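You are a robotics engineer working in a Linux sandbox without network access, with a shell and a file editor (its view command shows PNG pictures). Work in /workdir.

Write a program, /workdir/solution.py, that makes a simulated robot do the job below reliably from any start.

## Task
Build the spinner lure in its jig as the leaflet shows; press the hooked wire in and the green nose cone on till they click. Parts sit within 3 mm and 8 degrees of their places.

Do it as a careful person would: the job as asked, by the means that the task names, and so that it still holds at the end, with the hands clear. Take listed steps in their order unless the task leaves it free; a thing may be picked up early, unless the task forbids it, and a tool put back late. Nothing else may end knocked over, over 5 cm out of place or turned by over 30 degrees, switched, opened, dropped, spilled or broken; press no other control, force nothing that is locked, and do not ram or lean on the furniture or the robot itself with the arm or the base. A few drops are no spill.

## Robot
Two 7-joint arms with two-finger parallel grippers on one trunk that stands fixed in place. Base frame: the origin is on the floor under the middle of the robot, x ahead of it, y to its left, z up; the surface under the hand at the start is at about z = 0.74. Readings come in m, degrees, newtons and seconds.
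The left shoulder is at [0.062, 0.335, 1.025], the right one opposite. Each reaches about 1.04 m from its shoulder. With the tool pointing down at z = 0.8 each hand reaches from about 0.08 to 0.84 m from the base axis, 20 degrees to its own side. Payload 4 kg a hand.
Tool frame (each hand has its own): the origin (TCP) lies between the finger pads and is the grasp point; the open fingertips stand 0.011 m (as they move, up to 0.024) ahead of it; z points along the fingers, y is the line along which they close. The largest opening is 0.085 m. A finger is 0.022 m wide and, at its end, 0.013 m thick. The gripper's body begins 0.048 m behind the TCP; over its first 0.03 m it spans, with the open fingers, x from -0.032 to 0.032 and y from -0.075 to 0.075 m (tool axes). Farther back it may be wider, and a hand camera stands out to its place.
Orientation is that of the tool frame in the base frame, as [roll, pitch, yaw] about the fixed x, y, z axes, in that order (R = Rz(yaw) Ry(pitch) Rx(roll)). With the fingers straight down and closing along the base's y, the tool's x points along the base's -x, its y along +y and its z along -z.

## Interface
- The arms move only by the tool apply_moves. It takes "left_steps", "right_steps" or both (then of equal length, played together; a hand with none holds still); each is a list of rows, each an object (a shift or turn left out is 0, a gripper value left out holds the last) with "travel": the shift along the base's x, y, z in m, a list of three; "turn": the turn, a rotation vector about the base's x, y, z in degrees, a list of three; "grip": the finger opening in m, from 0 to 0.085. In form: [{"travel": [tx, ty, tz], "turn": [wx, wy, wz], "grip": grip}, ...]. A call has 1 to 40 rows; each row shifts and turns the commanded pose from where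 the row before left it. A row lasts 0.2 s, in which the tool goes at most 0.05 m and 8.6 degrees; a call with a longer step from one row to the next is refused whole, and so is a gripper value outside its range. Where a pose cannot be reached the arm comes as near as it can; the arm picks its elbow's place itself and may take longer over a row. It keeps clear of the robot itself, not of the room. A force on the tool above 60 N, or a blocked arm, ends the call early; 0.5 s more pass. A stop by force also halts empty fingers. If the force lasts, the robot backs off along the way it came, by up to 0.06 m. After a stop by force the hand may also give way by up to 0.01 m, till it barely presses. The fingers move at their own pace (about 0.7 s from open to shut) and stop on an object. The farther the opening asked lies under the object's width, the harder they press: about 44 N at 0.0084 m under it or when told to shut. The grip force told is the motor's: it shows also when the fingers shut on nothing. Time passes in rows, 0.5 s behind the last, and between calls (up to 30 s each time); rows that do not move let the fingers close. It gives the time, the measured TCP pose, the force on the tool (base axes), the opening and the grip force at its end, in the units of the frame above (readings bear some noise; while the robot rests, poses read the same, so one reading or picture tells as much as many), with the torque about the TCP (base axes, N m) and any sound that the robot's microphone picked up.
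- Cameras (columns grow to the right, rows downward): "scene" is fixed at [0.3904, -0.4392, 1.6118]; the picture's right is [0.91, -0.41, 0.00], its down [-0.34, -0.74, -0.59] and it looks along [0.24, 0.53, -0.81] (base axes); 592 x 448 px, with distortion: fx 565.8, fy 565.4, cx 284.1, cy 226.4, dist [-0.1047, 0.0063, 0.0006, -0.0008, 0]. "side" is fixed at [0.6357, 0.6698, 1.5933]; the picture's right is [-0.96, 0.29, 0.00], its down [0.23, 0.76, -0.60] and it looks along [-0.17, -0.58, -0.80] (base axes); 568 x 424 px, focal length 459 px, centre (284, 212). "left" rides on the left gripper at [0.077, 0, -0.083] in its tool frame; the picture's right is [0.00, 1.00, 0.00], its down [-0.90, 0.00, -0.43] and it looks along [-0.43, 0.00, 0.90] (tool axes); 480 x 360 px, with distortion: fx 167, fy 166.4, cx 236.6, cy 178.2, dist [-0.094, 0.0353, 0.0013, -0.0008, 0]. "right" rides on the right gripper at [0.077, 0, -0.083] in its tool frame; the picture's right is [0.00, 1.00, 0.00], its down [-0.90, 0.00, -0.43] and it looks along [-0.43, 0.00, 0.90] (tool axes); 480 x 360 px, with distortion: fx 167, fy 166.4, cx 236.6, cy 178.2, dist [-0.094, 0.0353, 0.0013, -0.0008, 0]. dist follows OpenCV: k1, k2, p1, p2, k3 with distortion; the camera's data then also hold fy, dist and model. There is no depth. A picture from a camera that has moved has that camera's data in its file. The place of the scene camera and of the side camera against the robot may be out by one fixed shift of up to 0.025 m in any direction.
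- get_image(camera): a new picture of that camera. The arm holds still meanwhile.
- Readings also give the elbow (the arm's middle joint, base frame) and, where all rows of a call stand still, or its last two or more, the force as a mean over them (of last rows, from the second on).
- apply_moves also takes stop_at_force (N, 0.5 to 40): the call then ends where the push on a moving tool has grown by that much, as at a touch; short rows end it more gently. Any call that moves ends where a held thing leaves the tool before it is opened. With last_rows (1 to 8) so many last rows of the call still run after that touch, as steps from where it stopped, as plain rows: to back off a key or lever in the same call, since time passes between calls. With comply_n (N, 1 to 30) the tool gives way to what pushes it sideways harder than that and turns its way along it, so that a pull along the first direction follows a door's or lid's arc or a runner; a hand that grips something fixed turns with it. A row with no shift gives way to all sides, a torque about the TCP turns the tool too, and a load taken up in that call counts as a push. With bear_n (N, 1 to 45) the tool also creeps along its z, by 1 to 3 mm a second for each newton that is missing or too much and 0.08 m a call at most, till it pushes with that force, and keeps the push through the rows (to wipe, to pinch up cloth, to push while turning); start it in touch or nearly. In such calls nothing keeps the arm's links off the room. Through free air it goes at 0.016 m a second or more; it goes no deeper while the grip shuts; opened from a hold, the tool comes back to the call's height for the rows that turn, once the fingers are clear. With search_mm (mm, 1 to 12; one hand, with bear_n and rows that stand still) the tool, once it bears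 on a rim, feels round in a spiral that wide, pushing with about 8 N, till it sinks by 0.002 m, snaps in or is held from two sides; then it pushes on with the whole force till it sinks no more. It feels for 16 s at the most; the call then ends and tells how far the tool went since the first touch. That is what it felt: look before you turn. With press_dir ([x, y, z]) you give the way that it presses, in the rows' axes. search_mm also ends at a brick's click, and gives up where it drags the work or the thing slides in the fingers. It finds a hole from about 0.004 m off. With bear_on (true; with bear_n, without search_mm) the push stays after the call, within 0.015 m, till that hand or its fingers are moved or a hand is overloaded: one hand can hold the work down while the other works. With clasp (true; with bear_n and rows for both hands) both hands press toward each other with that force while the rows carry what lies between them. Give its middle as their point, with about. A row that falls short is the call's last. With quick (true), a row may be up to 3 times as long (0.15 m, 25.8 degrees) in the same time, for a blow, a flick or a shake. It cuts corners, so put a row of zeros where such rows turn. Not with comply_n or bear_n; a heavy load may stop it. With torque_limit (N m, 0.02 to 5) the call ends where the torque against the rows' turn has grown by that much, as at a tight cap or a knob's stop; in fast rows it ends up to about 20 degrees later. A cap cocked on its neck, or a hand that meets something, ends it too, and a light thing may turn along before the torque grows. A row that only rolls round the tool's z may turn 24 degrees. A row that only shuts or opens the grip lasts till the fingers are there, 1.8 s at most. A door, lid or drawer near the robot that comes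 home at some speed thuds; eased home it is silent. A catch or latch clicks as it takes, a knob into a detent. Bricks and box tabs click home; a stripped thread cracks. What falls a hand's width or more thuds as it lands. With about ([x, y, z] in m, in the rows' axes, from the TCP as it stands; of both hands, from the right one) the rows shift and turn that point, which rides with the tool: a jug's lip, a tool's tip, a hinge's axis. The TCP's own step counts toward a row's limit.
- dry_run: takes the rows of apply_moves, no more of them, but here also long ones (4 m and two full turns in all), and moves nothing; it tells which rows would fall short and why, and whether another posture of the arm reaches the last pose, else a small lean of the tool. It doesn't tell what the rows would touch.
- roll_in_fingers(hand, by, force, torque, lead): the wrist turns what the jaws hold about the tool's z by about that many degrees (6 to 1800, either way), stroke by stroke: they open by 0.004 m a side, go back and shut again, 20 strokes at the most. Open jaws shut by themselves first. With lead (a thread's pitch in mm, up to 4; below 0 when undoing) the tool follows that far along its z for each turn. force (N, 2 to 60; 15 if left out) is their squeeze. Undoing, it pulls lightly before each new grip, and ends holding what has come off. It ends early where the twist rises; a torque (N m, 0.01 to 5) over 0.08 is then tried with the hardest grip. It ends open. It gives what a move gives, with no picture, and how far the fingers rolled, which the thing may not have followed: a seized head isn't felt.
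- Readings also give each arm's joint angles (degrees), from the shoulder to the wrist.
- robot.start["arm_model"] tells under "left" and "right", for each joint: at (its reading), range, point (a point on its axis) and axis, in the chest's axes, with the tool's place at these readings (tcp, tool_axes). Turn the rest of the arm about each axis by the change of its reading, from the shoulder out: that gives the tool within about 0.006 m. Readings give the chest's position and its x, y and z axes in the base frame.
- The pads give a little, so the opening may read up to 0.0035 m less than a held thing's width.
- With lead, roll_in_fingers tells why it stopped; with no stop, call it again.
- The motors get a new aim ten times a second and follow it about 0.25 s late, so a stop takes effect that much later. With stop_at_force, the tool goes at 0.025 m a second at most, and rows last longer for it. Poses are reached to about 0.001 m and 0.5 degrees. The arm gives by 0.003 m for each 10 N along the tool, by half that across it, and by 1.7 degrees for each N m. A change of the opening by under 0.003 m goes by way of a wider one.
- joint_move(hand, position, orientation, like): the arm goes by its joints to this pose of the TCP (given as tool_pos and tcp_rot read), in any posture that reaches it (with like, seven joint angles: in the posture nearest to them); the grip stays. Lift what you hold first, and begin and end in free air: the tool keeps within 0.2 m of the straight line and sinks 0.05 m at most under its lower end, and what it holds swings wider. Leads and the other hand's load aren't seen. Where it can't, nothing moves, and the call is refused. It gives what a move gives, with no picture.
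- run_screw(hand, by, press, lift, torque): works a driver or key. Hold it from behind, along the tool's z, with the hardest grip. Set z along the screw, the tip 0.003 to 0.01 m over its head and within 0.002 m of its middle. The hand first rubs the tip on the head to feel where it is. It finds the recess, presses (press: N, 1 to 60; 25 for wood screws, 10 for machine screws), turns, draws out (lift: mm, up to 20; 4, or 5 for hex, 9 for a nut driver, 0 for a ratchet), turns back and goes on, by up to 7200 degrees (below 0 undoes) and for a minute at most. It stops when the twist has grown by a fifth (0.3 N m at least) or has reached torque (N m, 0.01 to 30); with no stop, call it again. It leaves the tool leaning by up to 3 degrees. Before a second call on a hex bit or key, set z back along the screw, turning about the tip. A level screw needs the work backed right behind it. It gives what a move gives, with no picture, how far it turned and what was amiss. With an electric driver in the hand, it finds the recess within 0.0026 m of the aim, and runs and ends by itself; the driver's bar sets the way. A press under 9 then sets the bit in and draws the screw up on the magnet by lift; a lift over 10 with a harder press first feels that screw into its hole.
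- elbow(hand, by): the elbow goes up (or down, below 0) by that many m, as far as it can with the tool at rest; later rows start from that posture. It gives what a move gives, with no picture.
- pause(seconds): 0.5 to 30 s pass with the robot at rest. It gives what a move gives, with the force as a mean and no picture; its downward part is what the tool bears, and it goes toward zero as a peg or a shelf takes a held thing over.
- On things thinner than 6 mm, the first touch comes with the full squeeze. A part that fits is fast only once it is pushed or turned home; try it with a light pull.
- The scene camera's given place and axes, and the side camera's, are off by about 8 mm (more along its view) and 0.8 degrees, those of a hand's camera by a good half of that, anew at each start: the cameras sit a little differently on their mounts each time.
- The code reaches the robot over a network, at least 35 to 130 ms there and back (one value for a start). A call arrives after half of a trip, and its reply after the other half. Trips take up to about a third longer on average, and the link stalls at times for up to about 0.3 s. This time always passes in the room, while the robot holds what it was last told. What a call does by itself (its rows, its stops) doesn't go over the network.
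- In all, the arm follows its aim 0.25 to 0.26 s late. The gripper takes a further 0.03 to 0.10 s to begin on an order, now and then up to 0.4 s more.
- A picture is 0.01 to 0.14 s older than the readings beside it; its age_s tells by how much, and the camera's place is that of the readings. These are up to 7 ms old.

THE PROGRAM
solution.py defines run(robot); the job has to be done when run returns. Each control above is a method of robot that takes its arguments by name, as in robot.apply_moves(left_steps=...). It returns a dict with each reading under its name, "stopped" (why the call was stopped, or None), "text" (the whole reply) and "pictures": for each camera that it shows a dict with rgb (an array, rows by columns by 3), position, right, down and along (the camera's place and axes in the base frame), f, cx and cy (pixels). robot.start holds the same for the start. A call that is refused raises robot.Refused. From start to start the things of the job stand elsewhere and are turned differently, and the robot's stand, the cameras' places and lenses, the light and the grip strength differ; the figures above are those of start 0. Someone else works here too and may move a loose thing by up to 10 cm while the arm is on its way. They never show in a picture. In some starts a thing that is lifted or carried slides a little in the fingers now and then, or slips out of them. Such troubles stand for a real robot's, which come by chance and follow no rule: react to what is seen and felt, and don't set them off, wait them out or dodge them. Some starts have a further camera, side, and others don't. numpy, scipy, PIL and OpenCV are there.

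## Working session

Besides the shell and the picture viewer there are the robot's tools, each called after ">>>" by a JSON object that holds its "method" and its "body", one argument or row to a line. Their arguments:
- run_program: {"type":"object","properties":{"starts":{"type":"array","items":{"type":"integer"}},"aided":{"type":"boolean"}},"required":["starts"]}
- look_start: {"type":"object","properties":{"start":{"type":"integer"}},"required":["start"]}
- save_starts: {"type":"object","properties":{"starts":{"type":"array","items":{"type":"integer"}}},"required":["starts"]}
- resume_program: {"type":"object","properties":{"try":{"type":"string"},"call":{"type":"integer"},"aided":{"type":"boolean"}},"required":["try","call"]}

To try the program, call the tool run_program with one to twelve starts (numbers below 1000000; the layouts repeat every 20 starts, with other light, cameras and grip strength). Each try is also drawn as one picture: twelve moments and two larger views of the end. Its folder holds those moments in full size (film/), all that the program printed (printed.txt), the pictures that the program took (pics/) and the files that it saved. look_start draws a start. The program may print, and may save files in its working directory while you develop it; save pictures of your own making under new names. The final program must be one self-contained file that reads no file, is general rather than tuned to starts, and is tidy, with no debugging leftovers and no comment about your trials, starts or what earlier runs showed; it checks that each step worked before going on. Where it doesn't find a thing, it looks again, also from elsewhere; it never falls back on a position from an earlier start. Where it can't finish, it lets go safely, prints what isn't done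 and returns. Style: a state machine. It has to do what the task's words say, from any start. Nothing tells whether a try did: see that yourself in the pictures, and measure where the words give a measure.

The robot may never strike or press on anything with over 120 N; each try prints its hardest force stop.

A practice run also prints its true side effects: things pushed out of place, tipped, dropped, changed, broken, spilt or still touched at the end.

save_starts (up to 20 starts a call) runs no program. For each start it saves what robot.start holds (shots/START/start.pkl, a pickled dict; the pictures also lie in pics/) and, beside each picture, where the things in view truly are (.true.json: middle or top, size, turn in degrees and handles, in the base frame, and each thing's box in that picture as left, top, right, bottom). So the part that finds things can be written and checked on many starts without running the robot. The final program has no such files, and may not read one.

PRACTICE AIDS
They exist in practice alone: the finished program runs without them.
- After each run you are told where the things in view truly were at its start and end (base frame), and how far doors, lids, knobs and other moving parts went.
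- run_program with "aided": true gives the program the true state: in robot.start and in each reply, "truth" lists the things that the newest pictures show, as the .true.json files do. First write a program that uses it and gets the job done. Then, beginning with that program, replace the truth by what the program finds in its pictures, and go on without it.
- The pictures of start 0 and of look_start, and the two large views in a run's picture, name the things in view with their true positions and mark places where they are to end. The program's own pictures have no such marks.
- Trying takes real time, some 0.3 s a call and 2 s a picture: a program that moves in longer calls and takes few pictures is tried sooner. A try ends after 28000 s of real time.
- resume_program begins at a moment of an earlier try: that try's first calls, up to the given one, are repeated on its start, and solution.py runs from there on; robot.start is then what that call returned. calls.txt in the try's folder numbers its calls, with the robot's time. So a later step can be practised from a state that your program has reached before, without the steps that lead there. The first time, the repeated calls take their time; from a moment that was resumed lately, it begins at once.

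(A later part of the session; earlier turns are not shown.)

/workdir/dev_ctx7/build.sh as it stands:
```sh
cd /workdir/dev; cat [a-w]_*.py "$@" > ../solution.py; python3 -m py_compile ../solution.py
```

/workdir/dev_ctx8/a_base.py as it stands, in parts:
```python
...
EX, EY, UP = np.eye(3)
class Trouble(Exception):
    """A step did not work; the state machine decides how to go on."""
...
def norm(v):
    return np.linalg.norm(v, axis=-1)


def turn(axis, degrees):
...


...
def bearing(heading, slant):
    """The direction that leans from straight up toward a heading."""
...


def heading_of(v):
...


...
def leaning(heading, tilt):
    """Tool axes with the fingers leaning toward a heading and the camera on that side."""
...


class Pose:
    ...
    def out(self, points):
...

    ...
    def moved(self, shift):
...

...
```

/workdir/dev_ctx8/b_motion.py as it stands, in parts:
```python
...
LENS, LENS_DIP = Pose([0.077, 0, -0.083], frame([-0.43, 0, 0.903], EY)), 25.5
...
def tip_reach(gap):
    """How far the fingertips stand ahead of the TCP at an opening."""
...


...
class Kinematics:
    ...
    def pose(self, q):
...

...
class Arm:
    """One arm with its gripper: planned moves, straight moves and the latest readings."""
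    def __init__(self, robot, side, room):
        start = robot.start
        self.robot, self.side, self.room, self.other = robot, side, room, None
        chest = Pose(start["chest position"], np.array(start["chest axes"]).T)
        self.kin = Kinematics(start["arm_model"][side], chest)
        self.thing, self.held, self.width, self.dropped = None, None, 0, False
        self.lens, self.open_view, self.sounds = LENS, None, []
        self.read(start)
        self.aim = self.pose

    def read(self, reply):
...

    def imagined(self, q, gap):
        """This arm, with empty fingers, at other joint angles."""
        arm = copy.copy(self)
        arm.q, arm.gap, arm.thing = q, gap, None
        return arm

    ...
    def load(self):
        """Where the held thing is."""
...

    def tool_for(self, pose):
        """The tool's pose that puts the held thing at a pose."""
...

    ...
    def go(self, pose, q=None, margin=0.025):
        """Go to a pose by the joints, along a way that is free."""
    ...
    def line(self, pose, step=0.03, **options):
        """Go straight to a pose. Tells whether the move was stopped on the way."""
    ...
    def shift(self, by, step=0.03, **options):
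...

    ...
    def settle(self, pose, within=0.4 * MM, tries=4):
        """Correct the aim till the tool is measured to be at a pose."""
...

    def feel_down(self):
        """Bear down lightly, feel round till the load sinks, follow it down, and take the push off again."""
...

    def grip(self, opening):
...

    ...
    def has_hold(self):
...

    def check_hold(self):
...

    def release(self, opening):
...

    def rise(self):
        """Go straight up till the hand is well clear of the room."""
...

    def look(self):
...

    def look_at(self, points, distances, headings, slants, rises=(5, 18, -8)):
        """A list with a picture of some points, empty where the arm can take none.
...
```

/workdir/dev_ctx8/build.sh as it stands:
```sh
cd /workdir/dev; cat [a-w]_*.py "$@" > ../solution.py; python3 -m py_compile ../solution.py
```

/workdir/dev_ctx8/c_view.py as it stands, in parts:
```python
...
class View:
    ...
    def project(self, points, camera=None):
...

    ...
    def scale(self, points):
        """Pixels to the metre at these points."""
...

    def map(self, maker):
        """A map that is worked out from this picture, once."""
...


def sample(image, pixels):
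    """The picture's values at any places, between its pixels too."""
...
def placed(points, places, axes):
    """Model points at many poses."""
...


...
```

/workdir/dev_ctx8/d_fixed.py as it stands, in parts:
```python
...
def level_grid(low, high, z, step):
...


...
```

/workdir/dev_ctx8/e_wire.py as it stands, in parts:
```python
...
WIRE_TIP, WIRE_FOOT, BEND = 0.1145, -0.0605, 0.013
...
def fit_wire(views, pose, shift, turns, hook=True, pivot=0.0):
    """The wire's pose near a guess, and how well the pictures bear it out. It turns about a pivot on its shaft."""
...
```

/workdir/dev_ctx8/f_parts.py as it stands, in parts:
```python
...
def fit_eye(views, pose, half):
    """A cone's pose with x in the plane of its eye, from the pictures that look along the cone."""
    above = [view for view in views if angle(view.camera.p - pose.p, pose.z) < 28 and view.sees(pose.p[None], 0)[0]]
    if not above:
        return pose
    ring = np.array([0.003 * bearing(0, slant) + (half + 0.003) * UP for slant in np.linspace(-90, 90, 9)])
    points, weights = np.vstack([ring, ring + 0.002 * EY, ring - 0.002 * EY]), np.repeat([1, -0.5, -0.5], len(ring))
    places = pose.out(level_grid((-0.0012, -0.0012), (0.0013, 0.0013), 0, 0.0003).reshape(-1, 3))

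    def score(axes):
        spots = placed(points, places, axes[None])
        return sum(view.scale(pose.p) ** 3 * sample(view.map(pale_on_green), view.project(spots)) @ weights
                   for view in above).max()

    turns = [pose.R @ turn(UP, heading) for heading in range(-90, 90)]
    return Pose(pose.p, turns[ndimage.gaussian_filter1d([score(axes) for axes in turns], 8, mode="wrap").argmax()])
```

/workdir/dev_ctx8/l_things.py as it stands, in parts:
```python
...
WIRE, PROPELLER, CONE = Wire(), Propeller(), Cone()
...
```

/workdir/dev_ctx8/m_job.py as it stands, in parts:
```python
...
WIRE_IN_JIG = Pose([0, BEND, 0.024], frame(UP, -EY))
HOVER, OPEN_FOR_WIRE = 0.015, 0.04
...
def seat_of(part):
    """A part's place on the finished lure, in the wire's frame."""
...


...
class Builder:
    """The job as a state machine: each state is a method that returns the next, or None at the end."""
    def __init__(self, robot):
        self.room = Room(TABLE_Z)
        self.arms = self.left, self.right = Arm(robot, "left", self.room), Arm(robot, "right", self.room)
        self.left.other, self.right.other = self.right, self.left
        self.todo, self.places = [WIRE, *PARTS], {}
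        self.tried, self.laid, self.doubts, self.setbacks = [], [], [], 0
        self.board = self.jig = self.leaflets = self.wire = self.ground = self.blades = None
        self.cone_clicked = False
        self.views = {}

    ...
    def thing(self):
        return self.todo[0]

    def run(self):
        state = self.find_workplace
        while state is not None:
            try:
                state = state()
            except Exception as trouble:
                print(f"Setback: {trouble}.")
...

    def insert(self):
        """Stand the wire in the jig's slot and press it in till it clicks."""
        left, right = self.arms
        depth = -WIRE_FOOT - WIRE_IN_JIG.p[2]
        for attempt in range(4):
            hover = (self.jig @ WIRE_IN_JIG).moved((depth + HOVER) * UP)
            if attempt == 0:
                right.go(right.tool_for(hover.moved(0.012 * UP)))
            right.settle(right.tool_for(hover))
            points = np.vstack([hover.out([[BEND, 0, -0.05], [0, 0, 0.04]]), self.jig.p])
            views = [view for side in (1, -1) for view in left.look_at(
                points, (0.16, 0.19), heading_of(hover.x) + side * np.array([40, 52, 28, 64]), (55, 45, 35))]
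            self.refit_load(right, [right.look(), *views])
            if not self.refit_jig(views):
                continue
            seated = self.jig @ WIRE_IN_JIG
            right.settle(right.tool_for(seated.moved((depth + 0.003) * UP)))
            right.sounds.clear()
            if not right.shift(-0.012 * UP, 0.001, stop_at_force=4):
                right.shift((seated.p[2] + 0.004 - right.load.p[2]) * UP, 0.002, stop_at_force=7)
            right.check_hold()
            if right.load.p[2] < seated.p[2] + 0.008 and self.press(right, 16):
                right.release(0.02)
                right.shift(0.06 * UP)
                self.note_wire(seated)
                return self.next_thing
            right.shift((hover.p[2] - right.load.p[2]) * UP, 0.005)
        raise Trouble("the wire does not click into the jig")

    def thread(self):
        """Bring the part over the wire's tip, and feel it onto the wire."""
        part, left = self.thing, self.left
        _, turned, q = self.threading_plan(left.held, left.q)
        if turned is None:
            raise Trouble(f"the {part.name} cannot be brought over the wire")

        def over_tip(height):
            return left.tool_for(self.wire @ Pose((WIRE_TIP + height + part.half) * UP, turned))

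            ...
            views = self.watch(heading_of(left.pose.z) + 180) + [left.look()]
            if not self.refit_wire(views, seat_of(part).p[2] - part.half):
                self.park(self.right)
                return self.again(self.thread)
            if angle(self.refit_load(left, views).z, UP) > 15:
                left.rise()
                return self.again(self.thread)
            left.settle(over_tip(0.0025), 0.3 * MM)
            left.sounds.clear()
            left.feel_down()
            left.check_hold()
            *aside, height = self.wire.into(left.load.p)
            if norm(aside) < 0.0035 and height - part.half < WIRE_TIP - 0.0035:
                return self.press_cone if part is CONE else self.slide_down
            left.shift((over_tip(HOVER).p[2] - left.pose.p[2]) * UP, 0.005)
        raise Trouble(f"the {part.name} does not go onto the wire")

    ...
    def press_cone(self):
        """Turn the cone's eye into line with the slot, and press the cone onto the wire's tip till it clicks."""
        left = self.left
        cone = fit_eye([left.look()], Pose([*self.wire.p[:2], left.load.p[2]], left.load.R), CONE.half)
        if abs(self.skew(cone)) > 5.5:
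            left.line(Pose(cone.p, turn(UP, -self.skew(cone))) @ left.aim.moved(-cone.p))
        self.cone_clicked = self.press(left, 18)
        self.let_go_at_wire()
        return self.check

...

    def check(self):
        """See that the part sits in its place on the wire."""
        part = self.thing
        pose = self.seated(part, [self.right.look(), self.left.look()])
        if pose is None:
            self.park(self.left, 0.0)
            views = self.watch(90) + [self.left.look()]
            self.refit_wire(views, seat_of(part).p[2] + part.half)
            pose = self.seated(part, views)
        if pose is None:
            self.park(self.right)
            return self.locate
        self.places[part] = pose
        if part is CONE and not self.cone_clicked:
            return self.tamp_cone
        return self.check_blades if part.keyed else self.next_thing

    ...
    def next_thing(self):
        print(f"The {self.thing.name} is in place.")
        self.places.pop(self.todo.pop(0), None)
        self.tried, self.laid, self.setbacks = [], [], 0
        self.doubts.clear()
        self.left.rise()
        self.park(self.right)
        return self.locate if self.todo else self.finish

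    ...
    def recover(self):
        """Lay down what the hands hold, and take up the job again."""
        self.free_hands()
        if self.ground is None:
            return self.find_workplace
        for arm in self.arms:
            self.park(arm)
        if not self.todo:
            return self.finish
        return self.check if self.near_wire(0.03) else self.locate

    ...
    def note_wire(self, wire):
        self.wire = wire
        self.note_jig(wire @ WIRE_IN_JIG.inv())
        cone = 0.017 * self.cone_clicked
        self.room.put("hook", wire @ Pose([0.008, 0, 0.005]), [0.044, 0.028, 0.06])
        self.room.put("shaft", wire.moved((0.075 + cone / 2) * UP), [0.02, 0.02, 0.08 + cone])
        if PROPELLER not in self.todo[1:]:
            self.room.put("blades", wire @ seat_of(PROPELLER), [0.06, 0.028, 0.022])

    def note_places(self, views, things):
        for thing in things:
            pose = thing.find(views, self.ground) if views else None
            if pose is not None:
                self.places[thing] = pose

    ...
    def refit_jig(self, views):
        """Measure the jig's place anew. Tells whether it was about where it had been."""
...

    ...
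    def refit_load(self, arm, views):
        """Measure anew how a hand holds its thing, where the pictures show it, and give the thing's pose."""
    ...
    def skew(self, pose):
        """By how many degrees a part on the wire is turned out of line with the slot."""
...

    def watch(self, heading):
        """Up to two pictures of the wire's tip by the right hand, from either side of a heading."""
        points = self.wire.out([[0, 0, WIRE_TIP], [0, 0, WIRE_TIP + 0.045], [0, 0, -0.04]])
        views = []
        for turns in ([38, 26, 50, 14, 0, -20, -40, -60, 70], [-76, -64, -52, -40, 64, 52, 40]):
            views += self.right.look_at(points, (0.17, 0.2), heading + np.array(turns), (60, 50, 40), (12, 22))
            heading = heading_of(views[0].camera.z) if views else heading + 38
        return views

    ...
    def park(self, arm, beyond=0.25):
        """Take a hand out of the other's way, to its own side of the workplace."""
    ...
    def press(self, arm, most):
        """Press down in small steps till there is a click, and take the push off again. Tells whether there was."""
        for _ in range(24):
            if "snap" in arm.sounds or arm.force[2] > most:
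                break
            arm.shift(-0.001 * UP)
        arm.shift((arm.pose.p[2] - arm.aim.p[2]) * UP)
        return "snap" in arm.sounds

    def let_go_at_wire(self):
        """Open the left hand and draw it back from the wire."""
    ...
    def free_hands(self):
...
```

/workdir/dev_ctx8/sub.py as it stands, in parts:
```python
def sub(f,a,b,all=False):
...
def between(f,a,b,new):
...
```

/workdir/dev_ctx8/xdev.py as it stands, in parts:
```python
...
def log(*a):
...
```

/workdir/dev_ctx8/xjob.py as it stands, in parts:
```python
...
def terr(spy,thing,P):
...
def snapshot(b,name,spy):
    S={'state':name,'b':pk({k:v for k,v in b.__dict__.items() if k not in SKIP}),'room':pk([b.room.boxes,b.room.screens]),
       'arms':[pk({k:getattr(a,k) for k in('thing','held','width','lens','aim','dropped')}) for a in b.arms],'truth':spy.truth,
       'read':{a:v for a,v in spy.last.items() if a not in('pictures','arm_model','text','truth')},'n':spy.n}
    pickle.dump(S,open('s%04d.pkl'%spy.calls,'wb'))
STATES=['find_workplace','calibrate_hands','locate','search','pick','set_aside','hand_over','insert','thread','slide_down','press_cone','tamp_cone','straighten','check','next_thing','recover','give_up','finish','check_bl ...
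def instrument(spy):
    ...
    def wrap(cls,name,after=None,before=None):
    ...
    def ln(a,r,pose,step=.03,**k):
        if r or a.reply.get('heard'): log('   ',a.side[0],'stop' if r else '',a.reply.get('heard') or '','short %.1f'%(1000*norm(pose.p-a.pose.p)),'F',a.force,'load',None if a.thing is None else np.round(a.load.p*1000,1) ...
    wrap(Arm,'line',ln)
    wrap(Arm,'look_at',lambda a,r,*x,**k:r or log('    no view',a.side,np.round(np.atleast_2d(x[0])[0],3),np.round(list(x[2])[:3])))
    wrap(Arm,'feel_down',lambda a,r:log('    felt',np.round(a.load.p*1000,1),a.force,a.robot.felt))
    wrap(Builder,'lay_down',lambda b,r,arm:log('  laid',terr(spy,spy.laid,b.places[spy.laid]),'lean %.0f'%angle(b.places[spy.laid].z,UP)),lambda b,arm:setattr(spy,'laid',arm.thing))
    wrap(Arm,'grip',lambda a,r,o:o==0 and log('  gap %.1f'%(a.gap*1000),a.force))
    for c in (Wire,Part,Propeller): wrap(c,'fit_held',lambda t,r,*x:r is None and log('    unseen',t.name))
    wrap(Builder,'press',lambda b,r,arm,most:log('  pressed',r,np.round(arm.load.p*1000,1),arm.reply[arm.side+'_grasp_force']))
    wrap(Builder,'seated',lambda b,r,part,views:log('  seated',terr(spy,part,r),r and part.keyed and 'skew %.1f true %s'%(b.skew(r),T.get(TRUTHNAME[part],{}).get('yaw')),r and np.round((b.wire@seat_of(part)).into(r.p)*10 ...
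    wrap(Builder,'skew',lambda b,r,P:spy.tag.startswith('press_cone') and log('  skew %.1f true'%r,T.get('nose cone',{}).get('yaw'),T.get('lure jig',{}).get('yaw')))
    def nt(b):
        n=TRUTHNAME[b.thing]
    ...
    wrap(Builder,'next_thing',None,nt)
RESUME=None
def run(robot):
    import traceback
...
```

```bash
cd /workdir/dev; grep -ho "^    [lr] \(stop\)\? [a-z, ]* short" ../runs/02*/log.txt | sort | uniq -c | sort -rn | head; cat sub.py; cat > /tmp/ed.py <<'E'
exec(open('/workdir/dev/sub.py').read())
between('f_parts.py','    ring = np.array([0.003 * bearing','    turns = [pose.R','''    ring = np.array([0.003 * bearing(0, slant) + (half + 0.003) * UP for slant in np.linspace(-90, 90, 9)])
    places = pose.out(level_grid((-0.0024, -0.0024), (0.0025, 0.0025), 0, 0.0003).reshape(-1, 3))

    def paleness(points, axes):
        spots = placed(points, places, axes[None])
        return sum(view.scale(pose.p) ** 3 * sample(view.map(pale_on_green), view.project(spots)).sum(1) for view in above)

    def score(axes):
        eye, one_side, other_side = (paleness(ring + aside * EY, axes) for aside in (0, 0.002, -0.002))
        return np.max(eye - (one_side + other_side) / 2 - np.abs(one_side - other_side) / 4)

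''')
sub('f_parts.py','for axes in turns], 8, mode','for axes in turns], 14, mode')
E
python3 /tmp/ed.py; tail -n 24 f_parts.py; cat xdev.py | head -60
```

```text
    105     l stop  short
     56     r  snap short
     47     l  snap short
      1     r stop snap short
def sub(f,a,b,all=False):
    s=open(f).read(); assert s.count(a)==1 or (all and s.count(a)),(f,a,s.count(a)); open(f,'w').write(s.replace(a,b))
def between(f,a,b,new):
    s=open(f).read(); i=s.index(a); j=s.index(b,i+1) if b else len(s); open(f,'w').write(s[:i]+new+s[j:])
def pale_on_green(rgb):
    return rgb[..., 0] / (rgb[..., 1] + 10)


def fit_eye(views, pose, half):
    """A cone's pose with x in the plane of its eye, from the pictures that look along the cone."""
    above = [view for view in views if angle(view.camera.p - pose.p, pose.z) < 28 and view.sees(pose.p[None], 0)[0]]
    if not above:
        return pose
    ring = np.array([0.003 * bearing(0, slant) + (half + 0.003) * UP for slant in np.linspace(-90, 90, 9)])
    places = pose.out(level_grid((-0.0024, -0.0024), (0.0025, 0.0025), 0, 0.0003).reshape(-1, 3))

    def paleness(points, axes):
        spots = placed(points, places, axes[None])
        return sum(view.scale(pose.p) ** 3 * sample(view.map(pale_on_green), view.project(spots)).sum(1) for view in above)

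    def score(axes):
        eye, one_side, other_side = (paleness(ring + aside * EY, axes) for aside in (0, 0.002, -0.002))
        return np.max(eye - (one_side + other_side) / 2 - np.abs(one_side - other_side) / 4)

    turns = [pose.R @ turn(UP, heading) for heading in range(-90, 90)]
    return Pose(pose.p, turns[ndimage.gaussian_filter1d([score(axes) for axes in turns], 14, mode="wrap").argmax()])


import pickle, os, time as _time
np.set_printoptions(precision=4, suppress=True, linewidth=200)
class Spy:
    "records calls, pictures and truth"
    def __init__(s, robot, verbose=False):
        s._r = robot; s.start = robot.start; s.Refused = robot.Refused; s.truth = {}; s.n = 0; s.verbose = verbose; s.tag=''
        s._t(robot.start); s.last = robot.start; s.wall={}; s.calls=0
    def _t(s, o):
        for t in o.get('truth', []) or []: s.truth[t['name']] = t
    def __getattr__(s, name):
        f = getattr(s._r, name)
        def g(**k):
            t0=_time.time()
            try: o = f(**k)
            except s.Refused as e: log('    REFUSED',name,k.get('hand'),str(e)[:100]); raise
            s.calls+=1; s._t(o); w=s.wall.setdefault(name,[0,0]); w[0]+=1; w[1]+=_time.time()-t0
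            if 'left_tool_pos' in o: s.last = o
            if 'search_mm' in k: s.felt=(o['stopped'] or '')[:110],o.get('heard')
            if name == 'get_image':
                p = dict(o['pictures'][k['camera']]); p['cam'] = k['camera']; p['tag'] = s.tag
                p['read'] = {a: v for a, v in s.last.items() if a not in ('pictures', 'arm_model', 'text', 'truth')}
                p['truth'] = dict(s.truth)
                pickle.dump(p, open('p%03d.pkl' % s.n, 'wb')); s.n += 1
            return o
        return g
def setup(robot):
    spy = Spy(robot); room = Room(0.74)
    L, R = Arm(spy, 'left', room), Arm(spy, 'right', room); L.other, R.other = R, L
    return spy, room, L, R
def truth_room(spy, room):
    T = spy.truth
    if 'lure leaflet' in T:
        t = T['lure leaflet']; f = level(t['yaw'] + 90); b = np.array([*t['centre'][:2], 0.74]) - f * 0.0965
        Rl = turn(UP, t['yaw'] + 90) @ turn(EY, 28)
        room.put('leaflet', Pose(b + Rl @ [0.1, 0, 0.15], Rl), [0.2, 0.44, 0.32])
    t = T['lure jig']; room.put('jig', Pose(t['centre'], turn(UP, t['yaw'])), t['size'])
    t = T['lure parts board']; b = Pose([*t['centre'][:2], 0.7445], turn(UP, t['yaw'])); room.put('board', b, [.32,.22,.009])
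    room.put('holder', b @ Pose([-.105,.055,.02]), [.05,.025,.04])
def eye_pose(target, dist, heading, tilt, off=0):
    R = leaning(heading, tilt)
    d = R @ LENS.R @ np.array([0, -np.sin(np.radians(off)), np.cos(np.radians(off))])
    return Pose(np.array(target) - d * dist - R @ LENS.p, R)
def log(*a):
    with open('log.txt','a') as f: print(*a,file=f)
def best_view(a,target,dist,headings,tilts,off=5):
    C=[]
    for hd in headings:
        for t in tilts:
            P=eye_pose(target,dist,hd,t,off); q,c=a.posture(P,near=a.q,margin=0.012)
            if q is not None: C.append((c,hd,t,P,q))
    if not C: log('no view',target,headings,tilts); return None
    c,hd,t,P,q=min(C,key=lambda z:z[0]); a.go(P,q); log(a.side,a.robot.tag,hd,t,'%.1f'%c,np.round(q),a.reply['time']); return a.look()
def truth_wire(t):
    s=level(t['yaw']); d=level(t['yaw']-90)*np.sin(np.radians(t['tilt']))+UP*np.cos(np.radians(t['tilt']))
    R=frame(d,s); return Pose(np.array(t['centre'])-R@[.011,0,.027],R)
def wire_error(W,t):
    return '%s dir %.1f tilt %.1f roll %.0f'%(np.round((W.out([.011,0,.027])-t['centre'])*1000,1),(heading_of(W.x)-t['yaw']+180)%360-180,angle(W.z,UP)-t['tilt'],np.degrees(np.arcsin(W.x[2])))
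def truth_board(T):
    t=T['lure parts board']; return Pose([*t['centre'][:2],.749],turn(UP,t['yaw']+90))
NAMES=['lure skirt','brass lure body','red bead','lure propeller','yellow bead','nose cone']
```

```bash
cd /workdir/dev; grep -n "\.reply\|sounds\|cone_clicked\|\.given" [a-w]_*.py | cut -c1-150; cat > /tmp/ed.py <<'E'
exec(open('/workdir/dev/sub.py').read())
between('b_motion.py','        self.lens, self.open_view, self.sounds','    def imagined','''        self.lens, self.open_view, self.sounds = LENS, None, ""
        self.note_readings(start)
        self.aim = self.pose

    def note_readings(self, reply):
        side, stop = self.side, str(reply.get("stopped"))
        self.dropped |= f"({side} hand)" in stop and "left the tool" in stop
        self.pose = Pose(reply[side + "_tool_pos"],
                         Rotation.from_euler("xyz", reply[side + "_tcp_rot"], degrees=True).as_matrix())
        self.q = np.array(reply[side + "_joint angles"])
        self.gap = reply[side + "_finger_gap"]
        self.force = np.array(reply[side + "_wrist_force"])

    def read(self, reply):
        self.sounds += str(reply.get("heard") or "")
        self.note_readings(reply)
        self.other.note_readings(reply)
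        return reply

''')
f='m_job.py'
sub(f,'''        self.cone_clicked = False
''','')
sub(f,'''        return self.todo[0]

''','''        return self.todo[0]

    @property
    def clicked(self):
        """Whether a click has been heard since the work on the next thing began."""
        return any("snap" in arm.sounds for arm in self.arms)

''')
between(f,'    def insert(self):','    def thread(self):','''    def insert(self):
        """Stand the wire in the jig's slot and press it in till it clicks."""
        right, depth = self.right, -WIRE_FOOT - WIRE_IN_JIG.p[2]
        for attempt in range(4):
            hover = (self.jig @ WIRE_IN_JIG).moved((depth + HOVER) * UP)
            if attempt == 0:
                right.go(right.tool_for(hover.moved(0.012 * UP)))
            right.settle(right.tool_for(hover))
            views = self.watch_slot(hover)
            self.refit_load(right, [right.look(), *views])
            if not self.refit_jig(views):
                continue
            seated = self.jig @ WIRE_IN_JIG
            right.settle(right.tool_for(seated.moved((depth + 0.003) * UP)))
            if not right.shift(-0.012 * UP, 0.001, stop_at_force=4):
                right.shift((seated.p[2] + 0.004 - right.load.p[2]) * UP, 0.002, stop_at_force=7)
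            right.check_hold()
            if right.load.p[2] < seated.p[2] + 0.008 and self.press(right, 16):
                right.release(0.02)
                right.shift(0.06 * UP)
                self.note_wire(seated)
                return self.next_thing
            right.shift((hover.p[2] - right.load.p[2]) * UP, 0.005)
        raise Trouble("the wire does not click into the jig")

    def check_wire(self):
        """See whether the wire, which has left the hand over the jig, stands in the slot."""
        views = self.watch_slot(self.wire)
        self.refit_jig(views)
        seated = self.jig @ WIRE_IN_JIG
        wire, score = fit_wire(views, seated, 0.003, (3, 3, 3), hook=False)
        if score < 0.2:
            self.forget_wire()
            return self.search
        self.note_wire(seated if self.clicked else wire)
        return self.next_thing if self.clicked else self.tamp

''')
sub(f,'''            left.sounds.clear()
            left.feel_down()''','''            left.feel_down()''')
between(f,'        cone = fit_eye([left.look()]','    def check(self):','''        cone = fit_eye([left.look()], left.load.moved((self.wire.p - left.load.p) * [0.5, 0.5, 0]), CONE.half)
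        if abs(self.skew(cone)) > 5.5:
            left.line(Pose(cone.p, turn(UP, -self.skew(cone))) @ left.aim.moved(-cone.p))
        self.press(left, 18)
        self.let_go_at_wire()
        return self.check

    def tamp(self):
        """Press with shut fingers on the top of the wire or the cone, which has yet to click."""
        left, height = self.left, WIRE_TIP if self.thing is WIRE else seat_of(CONE).p[2] + CONE.half + 0.006
        left.rise()
        left.grip(0)
        left.go(Pose(self.wire.out(height * UP) + (tip_reach(0) + 0.04) * UP, leaning(heading_of(self.wire.x), 0)))
        left.settle(left.aim.moved(-0.025 * UP))
        left.shift(-0.014 * UP, 0.001, stop_at_force=4)
        self.press(left, 25)
        left.shift(0.05 * UP)
        if not self.clicked:
            raise Trouble(f"the {self.thing.name} does not click")
        return self.check_wire if self.thing is WIRE else self.check

''')
sub(f,'''        if part is CONE and not self.cone_clicked:
            return self.tamp_cone''','''        if part is CONE and not self.clicked:
            return self.tamp''')
sub(f,'''        self.doubts.clear()
''','''        self.left.sounds = self.right.sounds = ""
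        self.doubts.clear()
''')
sub(f,'''        self.free_hands()
        if self.ground is None:
            return self.find_workplace
        for arm in self.arms:
            self.park(arm)
        if not self.todo:
            return self.finish
''','''        right = self.right
        if right.thing is WIRE and not right.has_hold() and norm((right.load.p - self.jig.p)[:2]) < 0.025:
            self.note_wire(self.jig @ WIRE_IN_JIG)
        self.free_hands()
        if self.ground is None:
            return self.find_workplace
        for arm in self.arms:
            self.park(arm)
        if not self.todo:
            return self.finish
        if self.thing is WIRE and self.wire:
            return self.check_wire
''')
sub(f,'''        cone = 0.017 * self.cone_clicked
''','''        cone = 0.017 * (self.thing is CONE and self.clicked)
''')
sub(f,'''    def note_places(self''','''    def forget_wire(self):
        self.wire = None
        del self.room.boxes["hook"], self.room.boxes["shaft"]

    def note_places(self''')
sub(f,'''    def watch(self, heading):''','''    def watch_slot(self, wire):
        """Up to two pictures by the left hand of the jig and of a wire that is upright in or over its slot."""
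        points = np.vstack([wire.out([[BEND, 0, -0.05], [0, 0, 0.04]]), self.jig.p])
        return [view for side in (1, -1) for view in self.left.look_at(
            points, (0.16, 0.19), heading_of(wire.x) + side * np.array([40, 52, 28, 64]), (55, 45, 35))]

    def watch(self, heading):''')
sub(f,'''            if "snap" in arm.sounds or arm.force[2] > most:''','''            if self.clicked or arm.force[2] > most:''')
sub(f,'''        return "snap" in arm.sounds

''','''        return self.clicked

''')
f='xjob.py'
sub(f,"'tamp_cone'","'tamp','check_wire'")
sub(f,"a.reply","spy.last",True); sub(f,"arm.reply","spy.last")
sub(f,"'aim','dropped')","'aim','dropped','sounds')")
sub(f,'''RESUME=None
''','''    if INJECT: INJECT(spy,wrap)
INJECT=None
RESUME=None
''')
E
python3 /tmp/ed.py; grep -n "reply\b" xjob.py xdev.py | cut -c1-100; cat d_fixed.py | sed -n 1,263p
```

```text
b_motion.py:190:        self.lens, self.open_view, self.sounds = LENS, None, []
b_motion.py:196:        self.reply = reply
b_motion.py:197:        self.sounds.append(str(reply.get("heard")))
c_view.py:11:        self.given = Pose(picture["position"], frame(picture["along"], picture["right"]))
c_view.py:19:        return self.given if self.arm is None else self.tool @ self.arm.lens
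m_job.py:29:        self.cone_clicked = False
m_job.py:210:            right.sounds.clear()
m_job.py:244:            left.sounds.clear()
m_job.py:267:        self.cone_clicked = self.press(left, 18)
m_job.py:278:        left.sounds.clear()
m_job.py:280:        self.cone_clicked = self.press(left, 25)
m_job.py:282:        if not self.cone_clicked:
m_job.py:299:        if part is CONE and not self.cone_clicked:
m_job.py:380:        cone = 0.017 * self.cone_clicked
m_job.py:564:            if "snap" in arm.sounds or arm.force[2] > most:
m_job.py:568:        return "snap" in arm.sounds
xdev.py:52:    c,hd,t,P,q=min(C,key=lambda z:z[0]); a.go(P,q); log(a.side,a.robot.tag,hd,t,'%.1f'%c,
xdev.py:70:    r=a.reply; log('%-14s t %.1f'%(what,r['time']),a.side[0],'p',np.round(a.pose.p*1000,1
# ------------------------------------- the board, the jig and the leaflets
# The board's and the jig's frames lie in their tops, with y along their length.
# A leaflet's frame lies in the middle of its foot, with x pointing to its back.

BOARD_SIZE = np.array([0.22, 0.32, 0.009])
HOLDER_SIZE, HOLDER_PLACE = np.array([0.025, 0.05, 0.034]), np.array([0.055, 0.105, 0.017])
PLATE_SIZE, JIG_HEIGHT = np.array([0.09, 0.12, 0.0144]), 0.052
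LEAFLET_SIZE, LEAFLET_LEAN = np.array([0.17, 0.42, 0.30]), turn(EY, 28)


def warmth(rgb):
    return (rgb[..., 0] - rgb[..., 2]) / (rgb.sum(-1) + 20)


def lightness(rgb):
    return np.log((blur(rgb.min(-1), 0.7) + 5) / (np.median(rgb.min(-1)) + 5))


def level_grid(low, high, z, step):
    x, y = np.meshgrid(np.arange(low[0], high[0], step), np.arange(low[1], high[1], step), indexing="ij")
    return np.stack([x, y, np.full(x.shape, z)], -1)


def mosaic(views, maker, grid, least=0.3):
    """The mean of a map over the pictures that see each point of a grid; near pictures count more."""
    total, count = 0, 0
    for view in views:
        seen = view.sees(grid, 5) * np.clip(view.scale(grid) / 800, 0, 1) ** 2
        total, count = total + seen * sample(view.map(maker), view.project(grid)), count + seen
    return (total / (count + least)).astype(np.float32)


def summits(image, apart, count):
    """Rows and columns of the highest local peaks."""
    places = np.argwhere((image == ndimage.maximum_filter(image, 2 * apart + 1)) & (image > 0))
    return places[np.argsort(-image[tuple(places.T)])[:count]]


def rectangle(size, count):
    """Points round a level rectangle, with their tangents and outward normals."""
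    spread = np.linspace(-0.47, 0.47, count)[:, None]
    sides = [(EX, EY), (EY, EX), (-EX, EY), (-EY, EX)]
    points = np.vstack([(out / 2 + spread * along) * [*size[:2], 0] for out, along in sides])
    return points, np.repeat([s[1] for s in sides], count, 0), np.repeat([s[0] for s in sides], count, 0)


def find_edges(image, grid, sides, headings, count):
    """Poses, the best first, at which a mosaic falls outward over all the sides (points, normals) of a shape."""
    step = grid[1, 0, 0] - grid[0, 0, 0]
    half = int(max(norm(points).max() for points, _ in sides) / step) + 5

    def fall(points, outward, R):
        kernel = np.zeros((2 * half + 1, 2 * half + 1), np.float32)
        for offset in (-3, -2, -1, 1, 2, 3):
            cells = np.round((points / step + offset * outward) @ R.T).astype(int) + half
            np.add.at(kernel, (cells[:, 0], cells[:, 1]), -np.sign(offset) / (3 * len(points)))
        return cv2.filter2D(image, -1, kernel)

    scores = np.array([np.min([fall(*side, turn(UP, heading)) for side in sides], 0) for heading in headings])
    return [(Pose(grid[row, column], turn(UP, headings[scores[:, row, column].argmax()])), scores[:, row, column].max())
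            for row, column in summits(scores.max(0), half // 2, count)]


def find_rectangles(image, grid, size, count):
    points, _, outward = rectangle(size, 30)
    return find_edges(image, grid, list(zip(np.split(points, 4), np.split(outward, 4))), range(-90, 90, 5), count)


def tan(rgb):
    return rgb[..., 0] - rgb[..., 2]


def match_board(view, board, reach):
    """The far edges of the board's top."""
    points, tangents, outward = rectangle(BOARD_SIZE, 40)
    keep = view.sees(board.out(points), 3 + reach) & (np.sum((board.into(view.camera.p) - points) * outward, 1) < 0.01)
    pixels, normals = outline_normals(view, board.out(points[keep]), tangents[keep] @ board.R.T, outward[keep] @ board.R.T)
    edges, strength = falling_edges(view.map(tan), pixels, normals, reach)
    return points[keep], edges, normals, 1.0 * (strength > 0.4 * np.median(np.r_[strength, 1]))


def find_board(views, jig, table_z):
    """The top of the parts board, which lies to the left of the jig, or None."""
    grid = level_grid((0.05, jig.p[1] - 0.05), (1.0, 0.9), table_z + BOARD_SIZE[2], 0.005)
    found = [(min(board_sides(views, pose, 0.015, 0.02, 0), default=0), pose)
             for pose, _ in find_rectangles(mosaic(views, warmth, grid, 0.01), grid, BOARD_SIZE, 3)]
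    plain, board = max(found, key=lambda result: result[0], default=(0, None))
    return board if plain > 0.5 else None


def fit_board(views, board):
    return fit(views, board, match_board, (12, 8, 4, 2), [0.01, 0.01, 1e-5, 1e-5, 1e-5, 0.1])[0]


def board_sides(views, board, within=0.005, without=0.012, least_scale=500):
    """For each side of the board that the pictures see, along how much of it they show wood inside and none outside."""
    points, _, outward = rectangle(BOARD_SIZE, 40)
    inside, outside = board.out(points - within * outward), board.out(points + without * outward)
    seen = np.array([view.sees(inside, 4) & view.sees(outside, 4) & (view.scale(inside) > least_scale) for view in views])
    falls = np.array([sample(view.map(warmth), view.project(inside)) - sample(view.map(warmth), view.project(outside))
                      for view in views])
    return [np.mean(side_falls[side] > 0.05) for side, side_falls in zip(np.split(seen, 4, 1), np.split(falls, 4, 1))
            if side.sum() > 15]


def calibrate(arm, views, board):
    """Fit the board's top and the lens's place on the hand to the board's edges in several views."""
    prior = np.r_[np.full(3, 0.006), np.full(3, 0.012), 0.1]

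    def model(x):
        return board.nudged([*x[:2], 0, 0, 0, x[2]]), LENS.nudged(x[3:9])

    def misfit(x):
        top, lens = model(x)
        return np.concatenate([(np.sum((view.project(top.out(points), view.tool @ lens) - edges) * normals, 1) + x[9])[good > 0]
                               for view, (points, edges, normals, good) in zip(views, found)] + [0.3 * x[3:] / prior])

    x = np.zeros(10)
    for reach in (12, 8, 4, 2.5, 2):
        top, arm.lens = model(x)
        found = [match_board(view, top, reach) for view in views]
        x = least_squares(misfit, x, loss="cauchy", f_scale=max(0.3, reach / 8), x_scale=1e-3, max_nfev=25).x
    top, arm.lens = model(x)
    return top, np.median(np.abs(misfit(x)))


def shade(rgb):
    return -rgb.mean(-1)


def match_plate(view, jig, reach):
    """The outline of the jig's dark plate: its top's far edges and its foot's near ones."""
    points, tangents, outward = rectangle(PLATE_SIZE, 20)
    eye = jig.into(view.camera.p)
    near = np.sum((eye - points) * outward, 1) > 0
    points = points + np.outer(np.where(near, 0.003, PLATE_SIZE[2]) - JIG_HEIGHT, UP)
    crossings = points + (eye - points) * (np.linspace(-0.035, 0, 8)[:, None, None] - points[:, 2:]) / (eye[2] - points[:, 2:])
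    keep = view.sees(jig.out(points), 3 + reach) & ~np.all(np.abs(crossings[..., :2]) < [0.014, 0.029], -1).any(0)
    pixels, normals = outline_normals(view, jig.out(points[keep]), tangents[keep] @ jig.R.T, outward[keep] @ jig.R.T)
    edges, strength = falling_edges(view.map(shade), pixels, normals, reach)
    contrast = strength / (10 - sample(view.map(shade), edges))
    return points[keep], edges, normals, np.clip(contrast / 0.15 - 0.4, 0, 1) * np.where(near[keep], 0.4, 1)


def fit_jig(views, jig, slack=0.003):
    """The jig's pose near a guess, and how much of its outline the pictures show there."""
    reaches = (8, 4, 2, 1.5) if slack > 0.004 else (4, 2, 1.5)
    jig, agreeing = fit(views, jig, match_plate, reaches, [slack, slack, 1e-4, 1e-5, 1e-5, 15 * slack])
    return jig, agreeing.sum() / 40


def light_top(views, jig):
    """How much lighter the pictures show the rim of the jig's slot than its plate."""
    rim, plate = rectangle([0.016, 0.042], 8)[0], rectangle([0.07, 0.1], 8)[0] + (PLATE_SIZE[2] - JIG_HEIGHT) * UP
    return np.mean([np.percentile(sample(view.map(lightness), view.project(jig.out(rim))), 75)
                    - np.median(sample(view.map(lightness), view.project(jig.out(plate))))
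                    for view in views if view.sees(jig.p[None])[0]] or [0])


def find_jig(views, table_z):
    """The jig's pose, or None."""
    grid = level_grid((0.1, -0.7), (0.9, 0.7), table_z + 0.008, 0.004)
    found = find_rectangles(-mosaic(views, lightness, grid, 0.01), grid, PLATE_SIZE, 12)
    fits = [fit_jig(views, pose.moved((JIG_HEIGHT - 0.008) * UP), 0.008) for pose, score in found if score > 0.08]
    return max((found for found in fits if found[1] > 0.8 and light_top(views, found[0]) > 0.5),
               key=lambda found: found[1], default=[None])[0]


def leaflet_outline(count):
    """Points along a leaflet's foot and up its flanks, with their tangents and outward normals."""
    _, width, height = LEAFLET_SIZE
    face, counts = LEAFLET_LEAN[:, 2], [4 * count, count, count]
    foot = np.outer(np.linspace(-0.48, 0.48, 4 * count), width * EY)
    flank = np.outer(np.linspace(0.03, 0.6, count), height * face)
    return (np.vstack([foot, flank + width / 2 * EY, flank - width / 2 * EY]),
            np.repeat([EY, face, face], counts, 0), np.repeat([-face, EY, -EY], counts, 0))


def match_leaflet(view, leaflet, reach):
    points, tangents, outward = leaflet_outline(10)
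    keep = view.sees(leaflet.out(points), 3 + reach, solid=False)
    pixels, normals = outline_normals(view, leaflet.out(points[keep]), tangents[keep] @ leaflet.R.T, outward[keep] @ leaflet.R.T)
    edges, strength = falling_edges(view.map(lightness), pixels, normals, reach)
    return points[keep], edges, normals, np.clip(strength / 0.15 - 0.5, 0, 1)


def fit_leaflet(views, leaflet):
    return fit(views, leaflet, match_leaflet, (14, 8, 4, 2), [0.01, 0.01, 1e-5, 1e-5, 1e-5, 0.03])[0]


def shows_paper(views, leaflet):
    """Whether a good part of a leaflet's face is light in all pictures that have it in view from the front."""
    _, width, height = LEAFLET_SIZE
    grid = level_grid((0.05, -0.45), (0.9, 0.46), 0, 0.05).reshape(-1, 3)
    face = leaflet.out(grid[:, :2] @ [height * LEAFLET_LEAN[:, 2], width * EY])
    for view in views:
        seen = face[view.sees(face, 4, solid=False)]
        if len(seen) > 40 and leaflet.into(view.camera.p) @ LEAFLET_LEAN[:, 0] < -0.05:
            if np.mean(sample(view.map(lightness), view.project(seen)) > 0.3) < 0.15:
                return False
    return True


def find_leaflets(views, table_z):
    """The poses of the leaflets that stand on the table, facing the robot."""
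    points, _, outward = leaflet_outline(6)
    inside, outside = points - 0.008 * outward, points + 0.01 * unit(outward * [1, 1, 0])
    grid = level_grid((0.3, -1.1), (1.15, 0.8), table_z, 0.006)
    leaflets = []
    for seed, _ in find_edges(mosaic(views, lightness, grid, 0.01), grid, [(points[:24], -EX)], range(-44, 45, 4), 8):
        seen = np.array([view.sees(seed.out(points), 6) for view in views])
        seen = seen / np.maximum(seen.sum(0), 1)

        def score(places, axes):
            falls = sum(weight * np.clip(sample(view.map(lightness), view.project(placed(inside, places, axes)))
                                         - sample(view.map(lightness), view.project(placed(outside, places, axes))),
                                         -0.6, 0.6) for view, weight in zip(views, seen))
            return np.sqrt(np.clip(falls[:, :24].mean(1), 0, 1) * np.clip(falls[:, 24:].mean(1) + 0.02, 0, 1))

        best, pose = climb(score, seed, [0.008, 0.05, 0, 0, 0, 0.04], 8, 160)
        leaflets.append((best, pose))
    kept = []
    for best, pose in sorted(leaflets, key=lambda result: -result[0]):
        if best > 0.2 and all(norm(pose.p - other.p) > 0.3 for other in kept) and shows_paper(views, pose):
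            kept.append(pose)
    return kept


def find_holder(views, board):
    """The wooden block on the board: it stands in one of two corners, and has a dark slot."""
    slot = np.outer(np.linspace(-0.012, 0.012, 7), EY) + HOLDER_SIZE[2] / 2 * UP
    places = [board @ Pose(HOLDER_PLACE * [side, side, 1]) for side in (1, -1)]
    return min(places, key=lambda place: mosaic(views, lightness, place.out(slot)).mean())


class Ground:
    """The stretch of table round the parts board and the jig, where loose parts may lie."""

    def __init__(self, board, jig, table_z, doubts):
        self.jig, self.table_z, self.doubts = jig, table_z, doubts
        self.low = np.minimum(board.p[:2] - [0.3, 0.33], jig.p[:2] - [0.2, 0.255])
        self.high = np.maximum(board.p[:2] + [0.33, 0.3], jig.p[:2] + 0.2)

    def round(self, point, reach):
        ground = copy.copy(self)
        ground.low, ground.high = point[:2] - reach, point[:2] + reach
        return ground

    def grid(self, height, step=0.002):
        return level_grid(self.low, self.high, self.table_z + height, step)

    def likelihood(self, points):
        """Nil in the jig's block, and less for each close look that has shown nothing at a place."""
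        doubts = sum(norm((points - doubt)[..., :2]) < 0.02 for doubt in self.doubts)
        return np.any(np.abs(self.jig.into(points)[..., :2]) > [0.015, 0.033], -1) * 0.65 ** doubts

    def ranked(self, found):
        """Poses with their scores, the likeliest first."""
        return sorted(found, key=lambda result: -result[1] * self.likelihood(result[0].p))

    def under(self, z):
        """The height of the table or of the board, whichever is nearer."""
        return self.table_z + BOARD_SIZE[2] * (z > self.table_z + BOARD_SIZE[2] / 2)
```

```bash
cd /workdir/dev; cat > xinj.py <<'E'
def INJECT(spy,wrap):
    n=int(os.getcwd().split('start')[-1]) if 'start' in os.getcwd() else 0; done=[]
    def drop(b):
        if not done: done.append(1); log('  INJECT',n%3); b.right.grip(0.014); b.right.grip(0)
    if n%3==0: wrap(Builder,'watch_slot',None,lambda b,w:drop(b))
    if n%3==1: wrap(Builder,'insert',None,lambda b:drop(b))
    if n%3==2:
        f=Arm.shift
        def g(a,by,step=.03,**k):
            if k.get('stop_at_force')==4 and a.side=='right' and not done: done.append(1); log('  INJECT 2'); a.grip(.014); a.grip(0)
            return f(a,by,step,**k)
        Arm.shift=g
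    fw=fit_wire
    def fw2(*a,**k):
        r=fw(*a,**k)
        if spy.tag.startswith('check_wire'): log('  standing score %.2f'%r[1],terr(spy,WIRE,r[0]))
        return r
    globals()['fit_wire']=fw2
    nt=Builder.next_thing
    def stop(b): nt(b); return None
    Builder.next_thing=stop
E
sh build.sh xdev.py xjob.py xinj.py; cd /tmp; python3 -c "import os;print(os.getcwd())"
```

```text
/tmp
```

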